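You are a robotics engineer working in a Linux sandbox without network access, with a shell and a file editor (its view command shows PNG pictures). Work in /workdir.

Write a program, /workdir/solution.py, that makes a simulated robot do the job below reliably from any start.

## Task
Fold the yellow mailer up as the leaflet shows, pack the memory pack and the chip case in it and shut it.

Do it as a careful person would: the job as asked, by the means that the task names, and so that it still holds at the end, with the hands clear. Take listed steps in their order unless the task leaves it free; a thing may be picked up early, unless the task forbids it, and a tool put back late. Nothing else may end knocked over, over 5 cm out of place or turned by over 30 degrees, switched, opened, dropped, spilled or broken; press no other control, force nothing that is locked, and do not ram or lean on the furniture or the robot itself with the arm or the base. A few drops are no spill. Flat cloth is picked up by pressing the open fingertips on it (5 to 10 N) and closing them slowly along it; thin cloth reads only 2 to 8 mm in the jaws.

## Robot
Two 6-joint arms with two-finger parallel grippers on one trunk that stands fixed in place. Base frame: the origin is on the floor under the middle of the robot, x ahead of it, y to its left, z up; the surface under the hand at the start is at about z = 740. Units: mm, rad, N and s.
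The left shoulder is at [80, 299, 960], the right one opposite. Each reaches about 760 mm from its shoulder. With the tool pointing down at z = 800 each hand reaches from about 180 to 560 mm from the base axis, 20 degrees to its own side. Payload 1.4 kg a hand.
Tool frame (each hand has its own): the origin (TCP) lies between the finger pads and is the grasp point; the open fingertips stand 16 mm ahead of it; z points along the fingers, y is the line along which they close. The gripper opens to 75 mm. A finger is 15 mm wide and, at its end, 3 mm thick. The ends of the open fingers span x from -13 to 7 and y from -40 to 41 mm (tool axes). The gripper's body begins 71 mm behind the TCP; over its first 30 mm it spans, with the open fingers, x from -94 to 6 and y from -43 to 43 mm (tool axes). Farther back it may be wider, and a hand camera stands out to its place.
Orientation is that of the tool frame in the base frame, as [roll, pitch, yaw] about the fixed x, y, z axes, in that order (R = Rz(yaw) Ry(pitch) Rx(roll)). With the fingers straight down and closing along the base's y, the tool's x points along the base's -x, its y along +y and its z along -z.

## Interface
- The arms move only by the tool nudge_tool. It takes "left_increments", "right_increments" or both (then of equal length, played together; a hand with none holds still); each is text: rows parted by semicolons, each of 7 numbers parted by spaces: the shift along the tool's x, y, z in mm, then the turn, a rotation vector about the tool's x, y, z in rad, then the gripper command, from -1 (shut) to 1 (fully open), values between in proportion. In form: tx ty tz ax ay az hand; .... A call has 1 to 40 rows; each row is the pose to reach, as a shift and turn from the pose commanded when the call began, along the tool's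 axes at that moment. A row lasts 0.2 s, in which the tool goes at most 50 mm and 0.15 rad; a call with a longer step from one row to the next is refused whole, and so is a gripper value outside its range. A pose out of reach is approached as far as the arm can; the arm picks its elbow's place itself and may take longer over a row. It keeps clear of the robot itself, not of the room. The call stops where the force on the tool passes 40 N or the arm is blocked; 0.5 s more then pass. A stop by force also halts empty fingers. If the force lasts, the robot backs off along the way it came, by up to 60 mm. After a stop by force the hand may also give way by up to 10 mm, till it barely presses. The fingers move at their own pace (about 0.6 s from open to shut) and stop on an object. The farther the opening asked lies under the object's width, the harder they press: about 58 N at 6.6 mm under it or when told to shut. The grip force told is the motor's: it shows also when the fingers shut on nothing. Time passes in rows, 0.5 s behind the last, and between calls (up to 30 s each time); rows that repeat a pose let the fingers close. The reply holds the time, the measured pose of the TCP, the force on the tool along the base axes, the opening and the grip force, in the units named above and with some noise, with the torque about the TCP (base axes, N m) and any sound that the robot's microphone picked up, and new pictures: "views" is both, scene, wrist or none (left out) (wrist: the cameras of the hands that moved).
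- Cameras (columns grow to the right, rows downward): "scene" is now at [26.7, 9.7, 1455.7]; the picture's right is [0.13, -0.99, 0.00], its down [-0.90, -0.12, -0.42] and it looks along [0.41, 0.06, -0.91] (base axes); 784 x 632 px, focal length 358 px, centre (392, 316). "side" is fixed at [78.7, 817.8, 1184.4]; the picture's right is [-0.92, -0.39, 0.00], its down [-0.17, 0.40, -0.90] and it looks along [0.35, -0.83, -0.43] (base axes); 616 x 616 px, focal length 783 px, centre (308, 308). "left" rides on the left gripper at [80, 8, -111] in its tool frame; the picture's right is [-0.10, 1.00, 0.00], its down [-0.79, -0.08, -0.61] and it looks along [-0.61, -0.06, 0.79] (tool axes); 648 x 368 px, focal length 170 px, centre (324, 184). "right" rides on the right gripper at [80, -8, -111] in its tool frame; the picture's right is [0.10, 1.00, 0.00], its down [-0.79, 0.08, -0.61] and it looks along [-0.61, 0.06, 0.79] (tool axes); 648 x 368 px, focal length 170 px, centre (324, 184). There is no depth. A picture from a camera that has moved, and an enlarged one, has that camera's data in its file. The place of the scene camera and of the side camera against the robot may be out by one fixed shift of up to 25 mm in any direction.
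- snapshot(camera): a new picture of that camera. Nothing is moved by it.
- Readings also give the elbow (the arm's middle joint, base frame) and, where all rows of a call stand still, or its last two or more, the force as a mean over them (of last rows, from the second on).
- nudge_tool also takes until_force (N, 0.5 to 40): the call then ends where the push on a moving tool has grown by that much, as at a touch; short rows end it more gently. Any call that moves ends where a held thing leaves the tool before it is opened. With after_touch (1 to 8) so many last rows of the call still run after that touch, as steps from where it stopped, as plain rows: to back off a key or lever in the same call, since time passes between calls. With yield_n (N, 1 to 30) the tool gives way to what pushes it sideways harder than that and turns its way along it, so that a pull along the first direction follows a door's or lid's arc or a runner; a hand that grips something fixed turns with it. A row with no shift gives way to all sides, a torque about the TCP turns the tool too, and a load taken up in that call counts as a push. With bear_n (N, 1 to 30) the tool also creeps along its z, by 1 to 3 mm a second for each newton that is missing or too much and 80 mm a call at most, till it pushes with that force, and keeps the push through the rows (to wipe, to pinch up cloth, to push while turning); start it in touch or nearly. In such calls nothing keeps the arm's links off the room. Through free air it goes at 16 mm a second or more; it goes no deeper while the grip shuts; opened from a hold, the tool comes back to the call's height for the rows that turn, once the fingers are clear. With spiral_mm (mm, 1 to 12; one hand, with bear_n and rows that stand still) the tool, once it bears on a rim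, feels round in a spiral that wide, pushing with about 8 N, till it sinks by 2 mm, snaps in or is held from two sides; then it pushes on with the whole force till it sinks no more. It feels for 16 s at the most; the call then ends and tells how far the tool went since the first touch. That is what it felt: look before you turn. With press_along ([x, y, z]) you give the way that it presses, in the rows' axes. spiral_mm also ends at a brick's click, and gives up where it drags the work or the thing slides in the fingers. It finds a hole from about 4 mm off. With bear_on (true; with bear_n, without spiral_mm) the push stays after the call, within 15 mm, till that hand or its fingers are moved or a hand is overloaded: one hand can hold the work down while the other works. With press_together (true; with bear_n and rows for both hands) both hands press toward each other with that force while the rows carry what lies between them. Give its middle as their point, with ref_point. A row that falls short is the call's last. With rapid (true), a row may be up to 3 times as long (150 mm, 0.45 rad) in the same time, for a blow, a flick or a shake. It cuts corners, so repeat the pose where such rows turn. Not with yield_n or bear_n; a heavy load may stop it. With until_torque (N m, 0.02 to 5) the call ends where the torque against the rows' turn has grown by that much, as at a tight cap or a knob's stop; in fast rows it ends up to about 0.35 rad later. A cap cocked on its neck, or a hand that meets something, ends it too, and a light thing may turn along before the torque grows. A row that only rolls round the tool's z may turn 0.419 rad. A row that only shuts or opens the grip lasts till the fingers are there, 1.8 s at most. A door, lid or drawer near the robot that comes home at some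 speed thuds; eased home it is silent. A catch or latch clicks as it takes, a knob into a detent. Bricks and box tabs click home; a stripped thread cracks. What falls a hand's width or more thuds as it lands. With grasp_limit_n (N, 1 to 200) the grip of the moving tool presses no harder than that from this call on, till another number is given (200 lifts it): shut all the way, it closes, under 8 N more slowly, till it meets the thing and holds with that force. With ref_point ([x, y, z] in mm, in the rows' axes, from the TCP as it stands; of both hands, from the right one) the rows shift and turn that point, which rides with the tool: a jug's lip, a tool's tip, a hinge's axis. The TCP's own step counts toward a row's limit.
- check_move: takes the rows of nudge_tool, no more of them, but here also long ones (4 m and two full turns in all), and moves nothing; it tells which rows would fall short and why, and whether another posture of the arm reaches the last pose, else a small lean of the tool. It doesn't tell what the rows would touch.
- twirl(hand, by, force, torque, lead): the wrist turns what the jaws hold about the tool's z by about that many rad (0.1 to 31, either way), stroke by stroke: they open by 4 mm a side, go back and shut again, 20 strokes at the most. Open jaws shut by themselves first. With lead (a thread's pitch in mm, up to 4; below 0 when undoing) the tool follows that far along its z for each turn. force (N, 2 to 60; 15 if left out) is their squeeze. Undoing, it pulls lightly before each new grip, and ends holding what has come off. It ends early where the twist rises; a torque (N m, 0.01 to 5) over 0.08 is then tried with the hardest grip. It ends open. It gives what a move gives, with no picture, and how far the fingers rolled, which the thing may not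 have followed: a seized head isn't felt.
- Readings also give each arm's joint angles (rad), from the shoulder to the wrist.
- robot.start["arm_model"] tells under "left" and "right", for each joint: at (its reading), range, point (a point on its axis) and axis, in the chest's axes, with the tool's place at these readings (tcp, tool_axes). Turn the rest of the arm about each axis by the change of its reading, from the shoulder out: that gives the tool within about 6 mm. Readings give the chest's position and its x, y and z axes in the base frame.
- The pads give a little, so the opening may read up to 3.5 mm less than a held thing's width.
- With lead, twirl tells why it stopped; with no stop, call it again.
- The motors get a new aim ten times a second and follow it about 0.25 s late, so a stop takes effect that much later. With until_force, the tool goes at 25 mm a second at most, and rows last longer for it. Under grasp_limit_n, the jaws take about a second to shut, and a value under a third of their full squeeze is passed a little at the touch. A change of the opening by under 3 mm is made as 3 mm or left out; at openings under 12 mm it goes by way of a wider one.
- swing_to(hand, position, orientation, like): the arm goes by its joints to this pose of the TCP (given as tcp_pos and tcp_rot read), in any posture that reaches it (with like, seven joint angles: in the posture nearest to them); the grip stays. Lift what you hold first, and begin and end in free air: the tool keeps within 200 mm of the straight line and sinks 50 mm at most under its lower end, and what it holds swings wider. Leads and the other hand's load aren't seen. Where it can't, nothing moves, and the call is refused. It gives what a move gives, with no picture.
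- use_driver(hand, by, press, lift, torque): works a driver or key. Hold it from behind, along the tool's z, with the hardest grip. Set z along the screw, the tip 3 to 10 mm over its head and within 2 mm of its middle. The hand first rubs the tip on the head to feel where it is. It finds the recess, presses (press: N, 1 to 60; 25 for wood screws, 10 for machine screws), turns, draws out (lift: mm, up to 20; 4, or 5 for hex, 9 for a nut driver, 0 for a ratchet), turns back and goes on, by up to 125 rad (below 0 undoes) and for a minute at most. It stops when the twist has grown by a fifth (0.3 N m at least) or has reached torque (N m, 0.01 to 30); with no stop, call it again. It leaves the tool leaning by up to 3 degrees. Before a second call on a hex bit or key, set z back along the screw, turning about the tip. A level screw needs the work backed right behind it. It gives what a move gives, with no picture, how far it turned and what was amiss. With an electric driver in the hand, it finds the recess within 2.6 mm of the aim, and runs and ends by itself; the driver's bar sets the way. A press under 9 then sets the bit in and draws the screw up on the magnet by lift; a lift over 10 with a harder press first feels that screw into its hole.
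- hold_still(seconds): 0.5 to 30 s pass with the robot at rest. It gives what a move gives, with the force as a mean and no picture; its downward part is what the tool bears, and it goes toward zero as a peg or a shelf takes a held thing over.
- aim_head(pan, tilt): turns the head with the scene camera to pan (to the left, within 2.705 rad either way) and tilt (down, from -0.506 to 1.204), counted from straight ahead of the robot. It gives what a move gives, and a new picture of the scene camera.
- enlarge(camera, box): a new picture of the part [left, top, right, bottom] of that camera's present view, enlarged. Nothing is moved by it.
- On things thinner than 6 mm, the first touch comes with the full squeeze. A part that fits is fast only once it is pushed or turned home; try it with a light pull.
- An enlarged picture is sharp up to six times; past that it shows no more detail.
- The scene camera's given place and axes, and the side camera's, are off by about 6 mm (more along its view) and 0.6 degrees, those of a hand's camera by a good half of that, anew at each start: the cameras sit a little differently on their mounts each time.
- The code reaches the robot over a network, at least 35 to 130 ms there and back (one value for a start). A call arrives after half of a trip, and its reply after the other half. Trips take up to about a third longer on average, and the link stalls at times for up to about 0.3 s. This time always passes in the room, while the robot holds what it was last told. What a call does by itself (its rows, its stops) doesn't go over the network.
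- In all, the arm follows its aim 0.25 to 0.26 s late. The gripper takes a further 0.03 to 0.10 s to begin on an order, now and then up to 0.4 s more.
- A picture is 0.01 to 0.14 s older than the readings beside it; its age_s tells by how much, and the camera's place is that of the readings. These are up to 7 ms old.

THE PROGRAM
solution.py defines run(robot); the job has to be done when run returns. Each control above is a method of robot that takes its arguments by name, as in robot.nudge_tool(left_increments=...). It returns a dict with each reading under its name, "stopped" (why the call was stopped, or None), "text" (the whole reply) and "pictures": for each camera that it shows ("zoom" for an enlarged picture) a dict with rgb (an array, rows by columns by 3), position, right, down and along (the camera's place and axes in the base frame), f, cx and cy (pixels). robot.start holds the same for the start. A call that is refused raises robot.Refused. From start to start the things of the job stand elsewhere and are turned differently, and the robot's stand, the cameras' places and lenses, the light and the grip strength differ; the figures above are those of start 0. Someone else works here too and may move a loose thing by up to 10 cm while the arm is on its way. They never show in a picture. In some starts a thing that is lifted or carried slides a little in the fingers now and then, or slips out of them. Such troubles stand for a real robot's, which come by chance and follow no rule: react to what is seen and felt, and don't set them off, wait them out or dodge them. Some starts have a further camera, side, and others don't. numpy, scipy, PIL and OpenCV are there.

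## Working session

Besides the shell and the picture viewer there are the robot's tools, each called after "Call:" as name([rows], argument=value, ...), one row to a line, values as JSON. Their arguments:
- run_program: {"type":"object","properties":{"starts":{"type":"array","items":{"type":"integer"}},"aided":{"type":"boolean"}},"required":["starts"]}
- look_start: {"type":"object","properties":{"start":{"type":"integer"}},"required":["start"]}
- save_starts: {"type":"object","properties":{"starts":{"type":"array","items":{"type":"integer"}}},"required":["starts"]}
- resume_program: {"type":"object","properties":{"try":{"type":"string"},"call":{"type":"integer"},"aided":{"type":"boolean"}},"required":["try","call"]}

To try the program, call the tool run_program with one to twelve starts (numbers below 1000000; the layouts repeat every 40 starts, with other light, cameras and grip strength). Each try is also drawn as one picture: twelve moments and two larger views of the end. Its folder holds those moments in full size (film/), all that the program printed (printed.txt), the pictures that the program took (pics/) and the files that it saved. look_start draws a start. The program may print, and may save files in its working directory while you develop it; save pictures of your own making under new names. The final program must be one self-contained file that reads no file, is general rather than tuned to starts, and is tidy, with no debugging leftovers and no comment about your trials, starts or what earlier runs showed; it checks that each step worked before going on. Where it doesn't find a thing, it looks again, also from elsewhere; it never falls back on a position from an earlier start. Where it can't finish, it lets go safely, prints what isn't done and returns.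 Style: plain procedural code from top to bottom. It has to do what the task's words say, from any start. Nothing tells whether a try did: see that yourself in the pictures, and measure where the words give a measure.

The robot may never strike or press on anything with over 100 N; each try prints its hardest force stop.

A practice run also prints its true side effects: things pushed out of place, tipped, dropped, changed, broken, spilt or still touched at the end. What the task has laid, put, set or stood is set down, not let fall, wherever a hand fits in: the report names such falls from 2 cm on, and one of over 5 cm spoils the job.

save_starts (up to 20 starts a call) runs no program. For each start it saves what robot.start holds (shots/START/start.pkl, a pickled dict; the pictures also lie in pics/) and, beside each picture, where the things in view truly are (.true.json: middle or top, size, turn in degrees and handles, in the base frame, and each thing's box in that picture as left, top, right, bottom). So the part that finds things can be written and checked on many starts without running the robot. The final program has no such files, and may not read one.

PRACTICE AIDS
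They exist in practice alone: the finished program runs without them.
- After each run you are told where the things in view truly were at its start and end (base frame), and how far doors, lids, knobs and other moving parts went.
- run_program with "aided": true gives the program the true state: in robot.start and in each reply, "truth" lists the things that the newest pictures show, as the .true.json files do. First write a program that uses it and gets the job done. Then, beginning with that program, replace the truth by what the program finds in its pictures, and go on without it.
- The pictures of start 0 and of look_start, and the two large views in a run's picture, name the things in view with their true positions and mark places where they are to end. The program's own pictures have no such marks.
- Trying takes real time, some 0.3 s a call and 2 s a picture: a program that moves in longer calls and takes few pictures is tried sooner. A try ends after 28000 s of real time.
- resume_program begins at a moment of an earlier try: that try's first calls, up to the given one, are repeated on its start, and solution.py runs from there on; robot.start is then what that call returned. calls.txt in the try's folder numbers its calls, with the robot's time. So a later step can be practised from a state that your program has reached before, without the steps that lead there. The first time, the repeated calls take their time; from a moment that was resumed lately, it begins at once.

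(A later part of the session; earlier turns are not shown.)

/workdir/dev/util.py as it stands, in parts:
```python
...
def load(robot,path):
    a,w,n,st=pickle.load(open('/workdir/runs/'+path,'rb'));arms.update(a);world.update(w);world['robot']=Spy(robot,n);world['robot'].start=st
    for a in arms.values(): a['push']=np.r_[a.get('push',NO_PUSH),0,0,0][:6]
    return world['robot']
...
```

View /tmp/m.png

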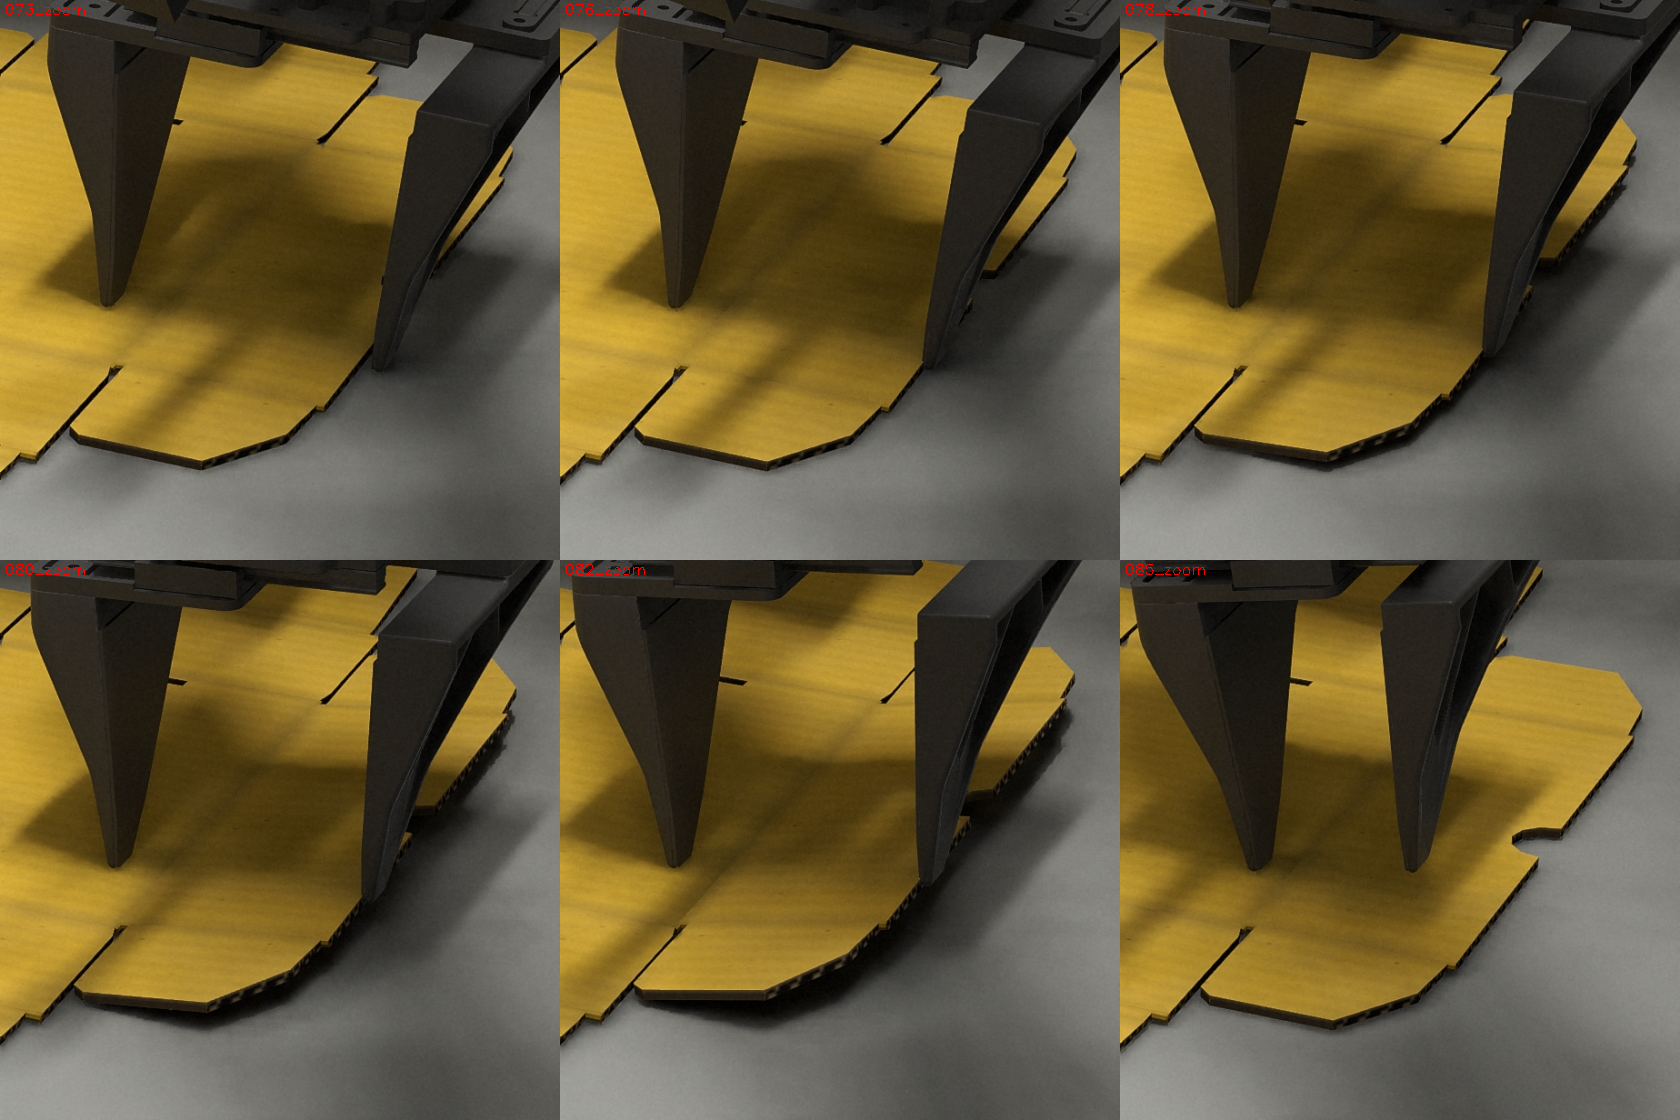

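```bash
cd /workdir; wc dev/*; cat dev/a_base.py
```

```text
      0       0       0 dev/__pycache__
    261    1267   10237 dev/a_base.py
    148     867    7075 dev/b_cal.py
      3      26     183 dev/build.sh
     38     105    2461 dev/e1.py
     44      97    2074 dev/e2.py
     37     120    1834 dev/e3.py
     26      58    1249 dev/kin.py
      2       9     119 dev/lib.py
     12      33     545 dev/mont.py
     82     292    5188 dev/util.py
     46     119    3346 dev/vis0.py
     41      78    2677 dev/x1.py
     14      19     798 dev/x2.py
     44      97    2772 dev/x3.py
    798    3187   40558 total
import cv2
import numpy as np
from scipy.ndimage import map_coordinates
from scipy.optimize import least_squares
from scipy.spatial.transform import Rotation

# ---------------------------------------------------------------- geometry

HANDS = ("left", "right")
TABLE_Z = 740.0
CARD = 2.8
OPEN, SHUT = 1.0, -1.0

arms = {}    # per hand: kinematics, calibration and the state of its command
world = {}   # the robot, the scene camera's correction and what is known of the mailer


class Trouble(Exception):
    """A step did not work and cannot be mended."""


def unit(v):
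    return np.asarray(v, float) / np.linalg.norm(v)


def pose(position, rotation=np.eye(3)):
    T = np.eye(4)
    T[:3, :3] = rotation
    T[:3, 3] = position
    return T


def spin(rotvec):
    return cv2.Rodrigues(np.asarray(rotvec, float))[0]


def rotvec(rotation):
    return Rotation.from_matrix(rotation).as_rotvec()


def twist(x):
    return pose(x[:3], spin(x[3:6]))


def about(point, axis, angle):
    R = spin(np.asarray(axis, float) * angle)
    return pose(point - R @ point, R)


def flat_pose(x, y, yaw):
    return twist([x, y, TABLE_Z + CARD / 2, 0, 0, yaw])


def yaw_of(T):
    return np.arctan2(T[1, 0], T[0, 0])


def inverse(T):
    return pose(-T[:3, :3].T @ T[:3, 3], T[:3, :3].T)


def carry(T, points):
    return np.asarray(points, float) @ T[:3, :3].T + T[:3, 3]


def gap(A, B):
    """The shift and turn that lead from B to A."""
    return np.r_[A[:3, 3] - B[:3, 3], rotvec(A[:3, :3] @ B[:3, :3].T)]


def blend(A, B, t):
    d = gap(B, A) * t
    return pose(A[:3, 3] + d[:3], spin(d[3:]) @ A[:3, :3])


# ---------------------------------------------------------------- arms
# A hand's pose is that of its fingertips' end, with the tool's axes.

JOINTS = [0, 1, 3, 4, 5, 6]
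TIP = pose([0.5, 0, 16])
# Joint friction: a joint moves only while its command leads it by this much (rad).
FRICTION = np.array([7.0, 24.5, 15.0, 13.0, 14.0, 14.0]) / 1000
SAG = np.array([0.0, -3.5, -2.5, 0.0, 0.0, 0.0]) / 1000
STIFFNESS = np.array([80.0, 80.0, 80.0, 10.0, 10.0, 10.0]) * 1000    # N mm / rad
NO_PUSH = np.zeros(6)


def joint_chain(arm, q):
    """The TCP's pose at these joint angles, and its Jacobian."""
    T = np.eye(4)
    axes, points = [], []
    for axis, point, angle in zip(arm["axes"], arm["points"], q - arm["at"]):
        axes.append(T[:3, :3] @ axis)
        points.append(carry(T, point))
        T = T @ about(point, axis, angle)
    T = T @ arm["tcp"]
    return T, np.vstack([np.cross(axes, T[:3, 3] - points).T, np.transpose(axes)])


def solve_chain(arm, T, q):
    """Joint angles near q that put the TCP at T, or None."""
    weight = np.array([1, 1, 1, 300, 300, 300])
    for _ in range(60):
        now, jacobian = joint_chain(arm, q)
        error = gap(T, now) * weight
        if np.abs(error).max() < 0.02:
            return q
        jacobian = jacobian * weight[:, None]
        step = np.linalg.solve(jacobian.T @ jacobian + 4 * np.eye(6), jacobian.T @ error)
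        q = q + step * min(1, 0.3 / np.abs(step).max())
    return None


def tip_at(arm, q):
    """Where the fingertips truly are at these joint readings."""
    return arm["base"] @ joint_chain(arm, q + arm["offsets"])[0] @ TIP


def joints_for(arm, T, q):
    """The joint readings near q at which the fingertips truly are at T, or None out of reach."""
    q = solve_chain(arm, inverse(arm["base"]) @ T @ inverse(TIP), q + arm["offsets"])
    if q is None:
        return None
    q = q - arm["offsets"]
    if np.any(q < arm["range"][:, 0] + 0.04) or np.any(q > arm["range"][:, 1] - 0.04) or q[2] < 0.3:
        return None
    return q


def tip(hand):
    return tip_at(arms[hand], arms[hand]["q"])


def take_readings(reply):
    for hand, arm in arms.items():
        if hand + "_tcp_pos" in reply:
            read = pose(reply[hand + "_tcp_pos"], Rotation.from_euler("xyz", reply[hand + "_tcp_rot"]).as_matrix())
            rough = np.array(reply[hand + "_joint angles"])[JOINTS]
            q = solve_chain(arm, read, rough)
            arm.update(q=rough if q is None else q, gap=reply[hand + "_finger_gap"])
    return reply


def set_up_arms(robot):
    start = robot.start
    world["robot"] = robot
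    chest = pose(start["chest position"], Rotation.from_matrix(np.transpose(start["chest axes"])).as_matrix())
    for hand, side in zip(HANDS, (1, -1)):
        model = start["arm_model"][hand]
        camera_axes = [[-0.098 * side, -0.787, -0.609], [0.995, -0.077 * side, -0.06 * side], [0, -0.612, 0.791]]
        bracket = inverse(TIP) @ pose([80.4, 7.8 * side, -111], Rotation.from_matrix(camera_axes).as_matrix())
        arms[hand] = dict(
            axes=np.array([chest[:3, :3] @ unit(model["axis"][j]) for j in JOINTS]),
            points=carry(chest, model["point"])[JOINTS],
            at=np.array(model["at"])[JOINTS],
            range=np.array(model["range"])[JOINTS],
            tcp=chest @ pose(model["tcp"], Rotation.from_matrix(np.transpose(model["tool_axes"])).as_matrix()),
            bracket=bracket, mount=bracket, base=np.eye(4), offsets=np.zeros(6), sightings=[], touches=[],
            slack=np.zeros(6), trim=np.zeros(6), push=NO_PUSH, grip=OPEN)
    take_readings(start)
    for arm in arms.values():
        arm.update(goal=arm["q"], command=arm["q"])


def play(paths, grips={}, rest=1, **options):
    """Run joint paths (per hand, one entry a row), leading each joint by its friction."""
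    count = max(len(path) for path in paths.values()) + rest
    commands = {}
    for hand, path in paths.items():
        arm = arms[hand]
        arm["grip"] = grips.get(hand, arm["grip"])
        commands[hand] = [arm["command"]]
        for q, push in path + [path[-1]] * (count - len(path)):
            arm["slack"] = np.clip(arm["slack"] + (q - arm["goal"]) / 0.002, -1, 1)
            arm.update(goal=q, push=push)
            T, jacobian = joint_chain(arm, q + arm["offsets"])
            torque = jacobian.T @ np.r_[push[:3], push[3:] + np.cross(T[:3, :3] @ TIP[:3, 3], push[:3])]
            commands[hand].append(q + SAG + arm["trim"] + FRICTION * arm["slack"] + torque / STIFFNESS)
    rows = []
    for i in range(count):
        steps = [gap(*[joint_chain(arms[hand], q)[0] for q in c[i:i + 2]]) for hand, c in commands.items()]
        parts = int(max(max(np.linalg.norm(d[:3]) / 46, np.linalg.norm(d[3:]) / 0.14) for d in steps)) + 1
        for k in range(1, parts + 1):
            rows.append({hand: c[i] + (c[i + 1] - c[i]) * k / parts for hand, c in commands.items()})
    while rows:
        texts, taken = {hand: [] for hand in paths}, 0
        for row in rows[:40]:
            moves = {hand: inverse(joint_chain(arms[hand], arms[hand]["command"])[0]) @ joint_chain(arms[hand], q)[0]
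                     for hand, q in row.items()}
            if any(np.linalg.norm(rotvec(T[:3, :3])) > 2.4 for T in moves.values()):
                break
            for hand, T in moves.items():
                texts[hand].append(" ".join("%.5f" % x for x in (*T[:3, 3], *rotvec(T[:3, :3]), arms[hand]["grip"])))
            taken += 1
        reply = take_readings(world["robot"].nudge_tool(
            **{hand + "_increments": ";".join(text) for hand, text in texts.items()}, **options))
        for hand, q in rows[taken - 1].items():
            arms[hand]["command"] = q
        rows = rows[taken:]
        world["heard"] = world.get("heard", "") + str(reply.get("sound", ""))
        if reply["stopped"] or "out of reach" in reply["text"]:
            for hand in paths:
                arms[hand].update(goal=arms[hand]["q"], command=arms[hand]["q"], slack=np.zeros(6), trim=np.zeros(6), push=NO_PUSH)
            raise Trouble("the arm was stopped: %s" % reply["stopped"])
    return reply


def straight(hand, poses, speed):
    """The joint path that takes the fingertips straight through these poses at this speed (mm/s)."""
    arm = arms[hand]
    q, path = arm["goal"], []
    last, last_push = tip_at(arm, q), arm["push"]
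    for step in poses:
        T, push = step if isinstance(step, tuple) else (step, NO_PUSH)
        d = gap(T, last)
        length = max(np.linalg.norm(d[:3]), 150 * np.linalg.norm(d[3:]), 2 * np.linalg.norm(push[:3] - last_push[:3]))
        count = int(length / (0.2 * speed)) + 1
        for i in range(1, count + 1):
            q = joints_for(arm, blend(last, T, i / count), q)
            if q is None:
                raise Trouble("the %s hand cannot reach %s" % (hand, np.round(T[:3, 3])))
            path.append((q, last_push + (push - last_push) * i / count))
        last, last_push = T, push
    return path


def move(speed=120, grips={}, **poses):
    """Move one hand or both, each through its list of poses."""
    return play({hand: straight(hand, way, speed) for hand, way in poses.items()}, grips)


def swing(grips={}, **poses):
    """Move one hand or both to a pose by the joints; for free air only."""
    paths = {}
    for hand, T in poses.items():
        arm = arms[hand]
        q = joints_for(arm, T, np.array([0.3, 0.6, 1.5, 0.8, 1.57, 0.0]))
        if q is None:
            raise Trouble("the %s hand cannot reach %s" % (hand, np.round(T[:3, 3])))
        count = int(np.max(np.abs(q - arm["goal"]) / [0.08, 0.08, 0.1, 0.12, 0.12, 0.12])) + 2
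        paths[hand] = [(step, NO_PUSH) for step in np.linspace(arm["goal"], q, count + 1)[1:]]
    return play(paths, grips)


def settle(*hands, within=0.8):
    """Bring hands that are in free air exactly to where they were sent."""
    for _ in range(4):
        off = [h for h in hands if np.linalg.norm(gap(tip_at(arms[h], arms[h]["goal"]), tip(h))[:3]) > within]
        if not off:
            return
        for hand in off:
            arm = arms[hand]
            error = arm["goal"] - arm["q"]
            back = (error * arm["slack"] < 0.001) & (np.abs(error) > 0.0015)
            arm["trim"] = np.where(back, 0.5 * error, arm["trim"] + error)
            arm["slack"] = np.where(back, 0.85 * np.sign(error), arm["slack"])
        play({hand: [(arms[hand]["goal"], NO_PUSH)] for hand in off})


def grip(force=200, **grips):
    return play({hand: [(arms[hand]["goal"], arms[hand]["push"])] for hand in grips}, grips, rest=3, grasp_limit_n=force)wc: dev/__pycache__: Is a directory
```

```bash
cd /workdir; cat dev/b_cal.py dev/util.py dev/build.sh dev/x1.py dev/x2.py
```

```text
# ---------------------------------------------------------------- pictures

OUTLINE = [  # free edges of the flat blank's right half, card on the left of each run
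    [(10, -110.3), (87.5, -110.3)],
    [(87.5, -108.3), (109.5, -106.6), (134.4, -92.3), (134.4, -58.6), (130.3, -54.5)],
    [(134, -52.9), (149.8, -52.9)], [(149.8, -49), (212.9, -45.8), (212.9, -10.5)],
    [(212.9, 10.5), (212.9, 45.8), (149.8, 49)], [(149.8, 52.9), (134, 52.9)],
    [(130.3, 54.5), (134.4, 58.6), (134.4, 92.3), (109.5, 106.6), (87.5, 108.3)],
    [(80, 112.8), (87.9, 114.1), (97.1, 118.1), (107.5, 126.2), (118, 138), (129, 154.5), (129, 185.4), (80, 202.9)],
    [(74.7, 210.4), (74.7, 240.6), (72.6, 250.2), (63.9, 259.3), (53.7, 262.2), (0, 262.2)],
    [(81.6, -10.8), (81.6, 10.8), (86.2, 10.8), (86.2, -10.8), (81.6, -10.8)]]


def reported_camera(picture):
    axes = np.c_[picture["right"], picture["down"], picture["along"]]
    return pose(picture["position"], Rotation.from_matrix(axes).as_matrix())


def project(picture, to_camera, points):
    p = carry(to_camera, points)
    return p[..., :2] / np.maximum(p[..., 2:], 1) * picture["f"] + [picture["cx"] - 0.5, picture["cy"] - 0.5]


def sample(image, pixels, outside=np.nan):
    return map_coordinates(image, [pixels[..., 1], pixels[..., 0]], order=1, cval=outside)


def yellowness(rgb):
    rgb = rgb.astype(np.float32)
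    return np.minimum(rgb[..., 0], 1.2 * rgb[..., 1]) - rgb[..., 2]


def outline_points():
    points, tangents = [], []
    for run_ in OUTLINE:
        for a, b in zip(np.array(run_), np.array(run_[1:])):
            count = max(1, int(np.linalg.norm(b - a) / 4))
            for side in (1, -1):
                for t in (np.arange(count) + 0.5) / count:
                    points.append([*((a + t * (b - a)) * [side, 1]), CARD / 2])
                    tangents.append([*(unit(b - a) * [1, side]), 0])
    return np.array(points), np.array(tangents)


def search_blank(picture, camera):
    """The flat blank's rough pose: its shape is tried at every place and turn on the table."""
    step, half = 5.0, 60
    xs, ys = np.arange(-150, 1000, step), np.arange(-650, 650, step)
    grid = np.stack(np.broadcast_arrays(xs[:, None], ys, TABLE_Z + CARD), -1)
    rgb = picture["rgb"]
    level = yellowness(rgb) / (rgb.max(2) + 20.0)
    score = np.clip((level - 0.3) * 8, -1, 1) * (rgb.max(2) > 70)
    table = sample(score, project(picture, inverse(camera), grid), 0).astype(np.float32)
    edge = np.vstack(OUTLINE[:-1])
    edge = np.vstack([edge, edge[::-1] * [-1, 1]])
    best = (-np.inf, None)
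    for yaw in np.radians(np.arange(0, 360, 4)):
        shape = np.zeros((2 * half + 1, 2 * half + 1), np.uint8)
        corners = edge @ spin([0, 0, yaw])[:2, :2].T / step + half
        cv2.fillPoly(shape, [np.round(corners[:, ::-1]).astype(np.int32)], 1)
        kernel = 2.0 * shape - cv2.dilate(shape, np.ones((9, 9), np.uint8))
        _, value, _, (j, i) = cv2.minMaxLoc(cv2.matchTemplate(table, kernel.astype(np.float32), cv2.TM_CCORR))
        best = max(best, (value, flat_pose(xs[i + half], ys[j + half], yaw)), key=lambda item: item[0])
    return best[1]


def fit_blank(picture, to_camera, reaches):
    """Refine the flat blank's pose in the camera's frame on its outline; None if it does not fit."""
    points, tangents = outline_points()
    yellow = cv2.GaussianBlur(yellowness(picture["rgb"]), (0, 0), 0.7)
    light = picture["rgb"].max(2).astype(np.float32)
    for reach in reaches:
        pixels = project(picture, to_camera, points)
        along = project(picture, to_camera, points + 0.1 * tangents) - pixels
        normals = along[:, ::-1] * [-1, 1] / (np.linalg.norm(along, axis=1)[:, None] + 1e-9)
        offsets = np.arange(-reach - 1, reach + 1.01, 0.5)
        profile = sample(yellow, pixels[:, None] + offsets[:, None] * normals[:, None])
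        good = np.isfinite(profile).all(1)
        drop, offsets = np.nan_to_num(profile[:, :-4] - profile[:, 4:]), offsets[2:-2]
        best = np.argmax(drop * (1 - 0.5 * (offsets / reach) ** 2), 1)
        peak = drop[np.arange(len(drop)), best]
        weight = np.clip(drop - 0.6 * peak[:, None], 0, None) * (np.abs(offsets - offsets[best, None]) < 2.1)
        found = pixels + normals * ((weight * offsets).sum(1) / (weight.sum(1) + 1e-9))[:, None]
        good &= (peak > 20) & (sample(light, found + 6 * normals, 0) > 60)
        if good.sum() < 80:
            return None

        def misfit(x):
            moved = project(picture, to_camera @ twist(x), points[good])
            return np.r_[((moved - found[good]) * normals[good]).sum(1), x[3:] * 3 * reach]

        fit = least_squares(misfit, np.zeros(6), loss="cauchy", f_scale=reach / 6, x_scale=[1] * 3 + [0.01] * 3)
        to_camera = to_camera @ twist(fit.x)
    return to_camera if np.mean(np.abs(fit.fun) < 0.5) > 0.7 else None


def zoom_on(camera_name, picture, to_camera, points, margin):
    """An enlarged picture of these points."""
    pixels = project(picture, to_camera, points)
    size = np.array(picture["rgb"].shape[1::-1])
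    low, high = pixels.min(0) - margin, pixels.max(0) + margin
    half = size / 2 * np.clip(np.max((high - low) / size), 1 / 6, 1)
    middle = np.clip((low + high) / 2, half, size - half)
    box = [int(x) for x in np.r_[middle - half, middle + half]]
    return world["robot"].enlarge(camera=camera_name, box=box)["pictures"]["zoom"]


def snapshot(camera_name):
    return world["robot"].snapshot(camera=camera_name)["pictures"][camera_name]


# ---------------------------------------------------------------- calibration

def fit_arm(arm):
    """Fit the arm's joint offsets, its base and its camera's mount to what it has seen and touched."""
    spread = np.r_[[0.06] * 6, [20] * 3, [0.01] * 3, [4] * 3, [0.007] * 3]

    def model(y):
        x = y * spread
        return dict(offsets=x[:6], base=twist(x[6:12]), mount=arm["bracket"] @ twist(x[12:]))

    def misfit(y):
        trial = {**arm, **model(y)}
        seen = [gap(T, tip_at(trial, q) @ trial["mount"]) * [1, 1, 1, 200, 200, 200] for q, T in arm["sightings"]]
        felt = [2 * (tip_at(trial, q)[2, 3] - height) for q, height in arm["touches"]]
        return np.concatenate(seen + [felt, 0.6 * y])

    fit = least_squares(misfit, np.zeros(18), loss="soft_l1", f_scale=1.5)
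    arm.update(model(fit.x))
    return fit.fun[:6 * len(arm["sightings"])].reshape(-1, 6)


def sight_blank(hand):
    """Measure the hand's true pose against the flat blank and add it to the arm's calibration."""
    arm = arms[hand]
    picture = snapshot(hand)
    camera = tip(hand) @ arm["mount"]
    to_camera = None
    if arm["sightings"]:
        to_camera = fit_blank(picture, inverse(camera) @ world["box"], (14, 10, 6, 4, 3, 2))
    if to_camera is None:
        to_camera = fit_blank(picture, inverse(camera) @ search_blank(picture, camera), (25, 18, 12, 8, 4, 3, 2))
    if to_camera is None:
        return False
    arm["sightings"].append((arm["q"], world["box"] @ inverse(to_camera)))
    arm["misfit"] = fit_arm(arm)
    return True
# dev-only helpers: exec'd after the library parts
import pickle,os,sys,time
np.set_printoptions(precision=1,suppress=True,linewidth=200)
def hold(p,z,x):
    z=unit(z);x=unit(np.asarray(x,float)-z*(z@np.asarray(x,float)));return pose(p,np.c_[x,np.cross(z,x),z])
def lean(deg,az):
    "finger direction when the hand leans deg toward azimuth az (box frame: 0 = +u, 90 = back)"
    a,b=np.radians([deg,az]);return -np.array([np.sin(a)*np.cos(b),np.sin(a)*np.sin(b),np.cos(a)])
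def azi(az): return np.array([np.cos(np.radians(az)),np.sin(np.radians(az)),0])
class Spy:
    def __init__(s,r,n=0): s.r=r;s.n=n;s.start=r.start;s.Refused=r.Refused;s.last=None;s.truth={}
    def __getattr__(s,k):
        f=getattr(s.r,k)
        def g(**kw):
            o=f(**kw);s.n+=1;s.last=o
            for t in o.get('truth',[]): s.truth[t['name'].replace('yellow mailer','').strip()]=t
            if k=='nudge_tool':
                s.move=o
                ex=[l for l in o['text'].split('\n') if not l.startswith(('clock','left_','right_','left joints','right joints','chest','head'))]
                if ex: print('   call',s.n,ex)
            return o
        return g
def save(name):
    R=world['robot'];w={k:v for k,v in world.items() if k!='robot'}
    pickle.dump((arms,w,R.n,{k:v for k,v in R.start.items()}),open(f'ck_{name}.pkl','wb'));print('checkpoint',name,'call',R.n)
def load(robot,path):
    a,w,n,st=pickle.load(open('/workdir/runs/'+path,'rb'));arms.update(a);world.update(w);world['robot']=Spy(robot,n);world['robot'].start=st
    for a in arms.values(): a['push']=np.r_[a.get('push',NO_PUSH),0,0,0][:6]
    return world['robot']
def report(*hs):
    for h in hs:
        a=arms[h];B=inverse(world['box']);m=world['robot'].move
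        print('   ',h,'goal',(B@tip_at(a,a['goal']))[:3,3],'is',(B@tip(h))[:3,3],'F',B[:3,:3]@m[h+'_contact_force'],'f',B[:3,:3]@felt(h),'gap',a['gap'],'clr %d'%clearance(arms['left']['q'],arms['right']['q']))
def truth(cam='side',zoom=True,show=None,size=170):
    R=world['robot'];R.truth={}
    if zoom:
        p=R.start['pictures'][cam] if cam=='side' else world['scene']
        c=world['box'][:3,3]+[20,0,50];zoom_on(cam,p,inverse(reported_camera(p)),c+size*np.array([[1,0,0],[-1,0,0],[0,1,0],[0,-1,0],[0,0,.6]]),0)
    else: R.snapshot(camera=cam)
    sh=lambda n:''.join(w[0] for w in n.split()) if n!='lid' else n
    t=R.truth.get('')
    print('  T%d'%R.n,(t['centre'],t['yaw'],t['tilt']) if t else '',' '.join('%s=%g'%(sh(n),t['now']) for n,t in sorted(R.truth.items()) if 'now' in t and abs(t['now'])>.4))
def mirror(T): return np.diag([-1.,1,1,1])@T@np.diag([1.,-1,1,1])
def hand_pts(hand,gapmm):
    "spheres in the fingertip frame"
    s=1 if hand=='left' else -1;S=[]
    for sg in(1,-1):
        for z,x0,th in[(-1.5,-4,3),(-8,-10,3.5),(-16,-19,4.5),(-26,-28,5.5),(-36,-37,8),(-46,-47,12),(-56,-58,15),(-66,-88,18),(-75,-88,19)]:
            for x in np.linspace(x0,5.5-th/2,max(2,int((5-x0)/8)+1)): S.append((x,sg*(gapmm/2+th/2),z,th/2))
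    for x in np.linspace(-78,-4,5):
        for y in(-33,-11,11,33): S.append((x,y,-97,12))
    S+=[(-44,0,-125,30),(-44,0,-150,30),(-85,0,-125,14),(88,8*s,-137,18)]+[(x,5*s,-145,7) for x in(0,20,40,60)]
    return np.array(S,float)
def spheres(hand,q,gapmm=None):
    a=arms[hand];T=np.eye(4);P=[];A=[]
    for ax,pt,an in zip(a['axes'],a['points'],q-a['at']):
        P.append(carry(T,pt));A.append(T[:3,:3]@ax);T=T@about(pt,ax,an)
    T=T@a['tcp']@TIP
    h=hand_pts(hand,(a['grip']+1)*37.5 if gapmm is None else gapmm);S=[(*p,r) for p,r in zip(carry(T,h[:,:3]),h[:,3])]
    W=P[4]-A[4]*((P[4]-P[3])@A[4]);o=unit(P[4]-W)
    S+=[(*(W+o*55),33),(*(W+o*68),28),(*W,32),(*(W+T[:3,2]*30),30),(*P[3],38),(*((P[3]+W)/2),33)]
    S+=[(*(P[3]+(P[2]-P[3])*t+[0,0,35*t]),36) for t in np.linspace(.15,1,7)]
    return np.array(S)
def clearance(ql,qr,gl=None,gr=None):
    a=spheres('left',ql,gl);b=spheres('right',qr,gr)
    return (np.linalg.norm(a[:,None,:3]-b[None,:,:3],axis=2)-a[:,None,3]-b[None,:,3]).min()
def base_clear(h,q):
    s=spheres(h,q);d=np.maximum(np.c_[s[:,0]-BASE[0],s[:,2]-BASE[1],BASE[2]-s[:,2]],0);return (np.linalg.norm(d,axis=1)-s[:,3]).min()
BASE=(153,837,795)
def closeup(p,size=25,cam='side'):
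    R=world['robot'];R.truth={};pic=R.start['pictures'][cam] if cam=='side' else world['scene']
    if cam+' cam' not in world:
        C=reported_camera(pic);T=fit_blank(snapshot(cam),inverse(C)@world['box'],(25,18,12,8,4,3,2));world[cam+' cam']=C if T is None else world['box']@inverse(T)
    z=zoom_on(cam,pic,inverse(world[cam+' cam']),carry(world['box'],np.array(p)+size*np.vstack([np.eye(3),-np.eye(3)])),0)
    sh=lambda n:''.join(w[0] for w in n.split()) if n!='lid' else n
    print('  Z%d'%R.n,' '.join('%s=%g'%(sh(n),t['now']) for n,t in sorted(R.truth.items()) if 'now' in t and abs(t['now'])>.2))
    return z
def fb(*f,at=(0,0,0)): R=world['box'][:3,:3];return np.r_[R@np.array(f,float),R@np.cross(at,f)]
def felt(h):
    a=arms[h];T,J=joint_chain(a,a['q']+a['offsets']);r=T[:3,:3]@TIP[:3,3];Jt=J[:3]+np.cross(J[3:].T,r).T
    e=(a['command']-a['q']-SAG-0.7*FRICTION*a['slack'])/FRICTION
    return np.linalg.lstsq(Jt.T/(STIFFNESS*FRICTION)[:,None],e,rcond=None)[0]
#!/bin/bash
# build.sh script.py : library parts + dev helpers + script -> solution.py
cd /workdir; cat dev/[a-h]_*.py dev/util.py $1 > solution.py; python3 -m py_compile solution.py
def run(robot):
    robot=Spy(robot);set_up_arms(robot)
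    D=np.diag([-1.,1,-1])
    swing(left=pose([300,420,930],D),right=pose([300,-420,930],D))
    r=robot.aim_head(pan=0,tilt=1.1);p=r['pictures']['scene'];world['scene']=p;C=reported_camera(p)
    M=search_blank(p,C)
    z=zoom_on('scene',p,inverse(C)@M,outline_points()[0],15)
    T=fit_blank(z,inverse(C)@M,(25,18,12,8,4,3,2));M=C@T
    sys.path.insert(0,'/workdir/dev');import vis0
    world['box']=B=vis0.truepose(list(robot.truth.values()));print(B[:3,3],np.degrees(yaw_of(B)))
    world['scene camera']=B@inverse(T)
    P=[([120,-20,130],0,0,-90),([130,20,90],25,0,-30),([120,-40,70],35,-70,-90),([100,60,110],20,-45,0),([150,-60,70],40,0,-90),([110,120,100],30,-60,-120),([150,0,60],40,-70,0),([100,0,120],15,0,-140),([100,0,70],45,-30,-30)]
    for i,(p,ln,az,cam) in enumerate(P):
        T=hold(p,lean(ln,az),azi(cam))
        swing(right=B@T,left=B@mirror(T),grips=dict(left=SHUT,right=SHUT))
        robot.hold_still(seconds=.5);take_readings(robot.last)
        for h in HANDS:
            pre=tip(h);ok=sight_blank(h)
            if ok: d=gap(arms[h]['sightings'][-1][1]@inverse(arms[h]['mount']),pre);print(i,h,'predict err',d[:3],np.degrees(d[3:]))
            else: print(i,h,'FAILED')
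    for h in HANDS: print(np.sqrt((arms[h]['misfit']**2).mean(0)),np.degrees(arms[h]['offsets']),arms[h]['mount'][:3,3])
    for p,ln,az,cam in (([120,0],0,0,-90),([100,-20],30,-70,-90),([110,20],30,0,-30)):
        H=lambda z:hold([*p,z],lean(ln,az),azi(cam))
        swing(right=B@H(50),left=B@mirror(H(50)))
        move(right=[B@H(8)],left=[B@mirror(H(8))]);move(30,right=[B@H(-6)],left=[B@mirror(H(-6))]);report(*HANDS)
        for h in HANDS:
            T=tip(h);low=abs(T[2,0])*4+abs(T[2,1])*2.5;print(low);arms[h]['touches'].append((arms[h]['q'],TABLE_Z+CARD+low))
        move(right=[B@H(50)],left=[B@mirror(H(50))])
    for h in HANDS: fit_arm(arms[h]);print(arms[h]['mount'][:3,3],[tip_at(arms[h],q)[2,3]-z for q,z in arms[h]['touches']])
    T=hold([120,-20,100],lean(15,0),azi(-90))
    swing(right=B@T,left=B@mirror(T))
    save('cal')
    L=lambda p:B@hold(p,lean(30,180),azi(-90))
    move(left=[L([0,10,40]),L([0,10,5])]);move(30,left=[L([0,10,-20])]);report('left')
    save('pin')
    R=lambda v,z,ln=10:B@hold([35,v,z],lean(ln,-20),azi(0))
    move(right=[R(-120,60),R(-120,8)]);report('right')
    move(30,right=[R(-120,-5)]);report('right')
    def arc(a,r=45,off=5): a=np.radians(a);return R(-51.5-r*np.cos(a)-off*np.sin(a),r*np.sin(a)-off*np.cos(a))
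    move(60,right=[R(-95,-5),R(-95,5),arc(30,42,0)]);report('right');truth()
    move(60,right=[arc(45,40,0),arc(60)]);report('right');truth()
def run(robot):
    robot=load(robot,'015_start3/ck_cal.pkl');B=world['box']
    Z=lambda:closeup([-50,-85,15],45)
    def P(ph,z=0,g=75,vi=-38):
        a=np.radians(ph);d=np.array([0,-np.cos(a),np.sin(a)])*(g/2+1.5)
        return B@hold(np.array([-50,vi,1.4+z])+d,lean(ph,90),azi(180)),-d
    move(left=[P(-2,60)[0]],grips=dict(left=OPEN));move(left=[P(-2,8)[0]]);report('left')
    T,d=P(-2);move(30,left=[T,(T,fb(0,0,-16,at=d)+fb(0,0,-2,at=-d))]);report('left');Z()
    grip(12,left=SHUT);report('left');print(robot.move['left_finger_force']);Z()
    for ph in(1,4,8,12,16,22):
        T,d=P(ph,g=arms['left']['gap']);move(30,left=[(T,fb(0,0,-16,at=d)+fb(0,0,2,at=-d))]);report('left');Z()
    robot.hold_still(seconds=5);Z()
    grip(left=OPEN);Z();move(left=[P(22,30)[0]]);Z()
    save('a')
```

View /workdir/start0/pics/000_scene.png

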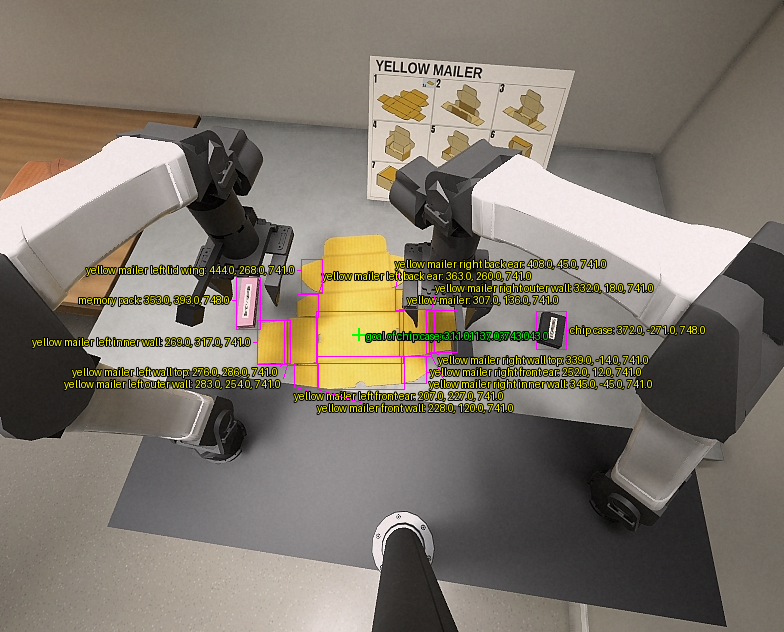

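View /workdir/start0/pics/000_side.png

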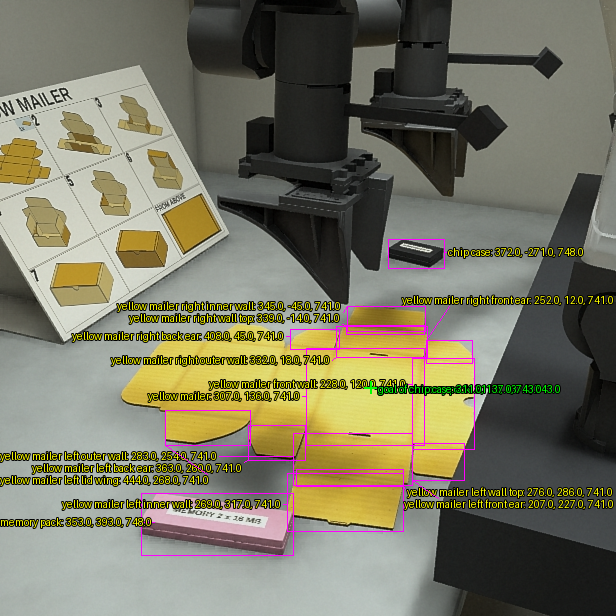

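```bash
cd /workdir; ls runs; cat shots/3/pics/000_scene.true.json | python3 -c "
import json,sys
d=json.load(sys.stdin)
for t in (d if isinstance(d,list) else d.get('things',d)): print(t)
" | cut -c1-400; tail -30 runs/027_start3/printed.txt
```

```text
003_start3
004_start3
005_start3
006_start14
006_start25
006_start3
007_start25
008_start25
009_start25
010_start30
011_start30
012_start30
013_start30
014_start30
015_start3
016_start3
017_start3
018_start3
019_start3
020_start3
021_start3
022_start3
023_start3
024_start3
025_start3
026_start3
027_start3
{'name': 'yellow mailer', 'centre': [456.0, -36.0, 741.0], 'size': [181.0, 103.0, 3.0], 'yaw': -83.0, 'tilt': 0, 'foot_top_z': [740.0, 743.0], 'box': [332, 377, 425, 441]}
{'name': 'memory pack', 'centre': [476.0, 263.0, 748.0], 'size': [120.0, 36.0, 16.0], 'yaw': 97.0, 'tilt': 0, 'foot_top_z': [740.0, 756.0], 'box': [205, 403, 267, 435]}
{'name': 'yellow mailer inside', 'top': [460.0, -35.0, 743.0], 'size': [137.0, 76.0], 'yaw': -83.0}
{'name': 'chip case', 'centre': [499.0, -374.0, 748.0], 'size': [72.0, 48.0, 17.0], 'yaw': 36.0, 'tilt': 0, 'foot_top_z': [740.0, 757.0], 'box': [499, 351, 538, 385]}
{'name': 'yellow mailer left inner wall', 'centre': [434.0, 148.0, 741.0], 'handles': [[431.0, 169.0, 741.0]], 'moves': 'turns', 'axis': [0.99, 0.12, 0.0], 'pivot': [437.0, 120.0, 741.0], 'now': -0.0, 'shut_open': [90.0, 0.0], 'box': [276, 406, 309, 456]}
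{'name': 'yellow mailer right inner wall', 'centre': [479.0, -220.0, 741.0], 'handles': [[482.0, -241.0, 741.0]], 'moves': 'turns', 'axis': [-0.99, -0.12, 0.0], 'pivot': [476.0, -191.0, 741.0], 'now': -0.0, 'shut_open': [90.0, 0.0], 'box': [437, 366, 477, 408]}
    left goal [-50. -77.   8.] is [-50.7 -78.6   8.1] F [-0.2  1.2  2.4] f [-0.2 -0.   0.4] gap 75.0 clr 35
    left goal [-50. -77.   0.] is [-52.3 -80.4  -1.7] F [ 1.2  2.5 21.7] f [ -0.4  -1.8 -20. ] gap 75.0 clr 38
  Z58 
    left goal [-50. -77.   0.] is [-52.3 -80.   -1.7] F [ 1.9  2.  21.9] f [ -0.4  -1.9 -19.8] gap 70.1 clr 38
11.5
  Z60 
    left goal [-50.  -74.5   2. ] is [-53.  -78.1   0.9] F [-4.7 -5.8 15.6] f [ -0.3  -2.5 -16.4] gap 69.9 clr 38
  Z62 fw=3.8
    left goal [-50.  -74.4   3.9] is [-52.9 -77.7   2.9] F [-5.  -6.5 13.6] f [ -0.3  -2.5 -16.1] gap 69.7 clr 39
  Z64 fw=7.5
    left goal [-50.  -74.    6.5] is [-52.6 -77.2   5.6] F [-6.1 -7.1 14.4] f [ -0.1  -2.6 -15.5] gap 69.5 clr 41
  Z66 fw=12.4
    left goal [-50.  -73.5   8.9] is [-51.  -70.6   5.4] F [-2.7 -2.8 13.5] f [  0.1  -2.8 -12.6] gap 42.9 clr 47
  Z68 fw=0.7
Traceback (most recent call last):
  File "solution.py", line 502, in run
    T,d=P(ph,g=arms['left']['gap']);move(30,left=[(T,fb(0,0,-16,at=d)+fb(0,0,2,at=-d))]);report('left');Z()
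                                    ~~~~^^^^^^^^^^^^^^^^^^^^^^^^^^^^^^^^^^^^^^^^^^^^^^^^
  File "solution.py", line 229, in move
    return play({hand: straight(hand, way, speed) for hand, way in poses.items()}, grips)
                       ~~~~~~~~^^^^^^^^^^^^^^^^^^
  File "solution.py", line 221, in straight
    raise Trouble("the %s hand cannot reach %s" % (hand, np.round(T[:3, 3])))
<run_path>.Trouble: the left hand cannot reach [391.   7. 749.]
```

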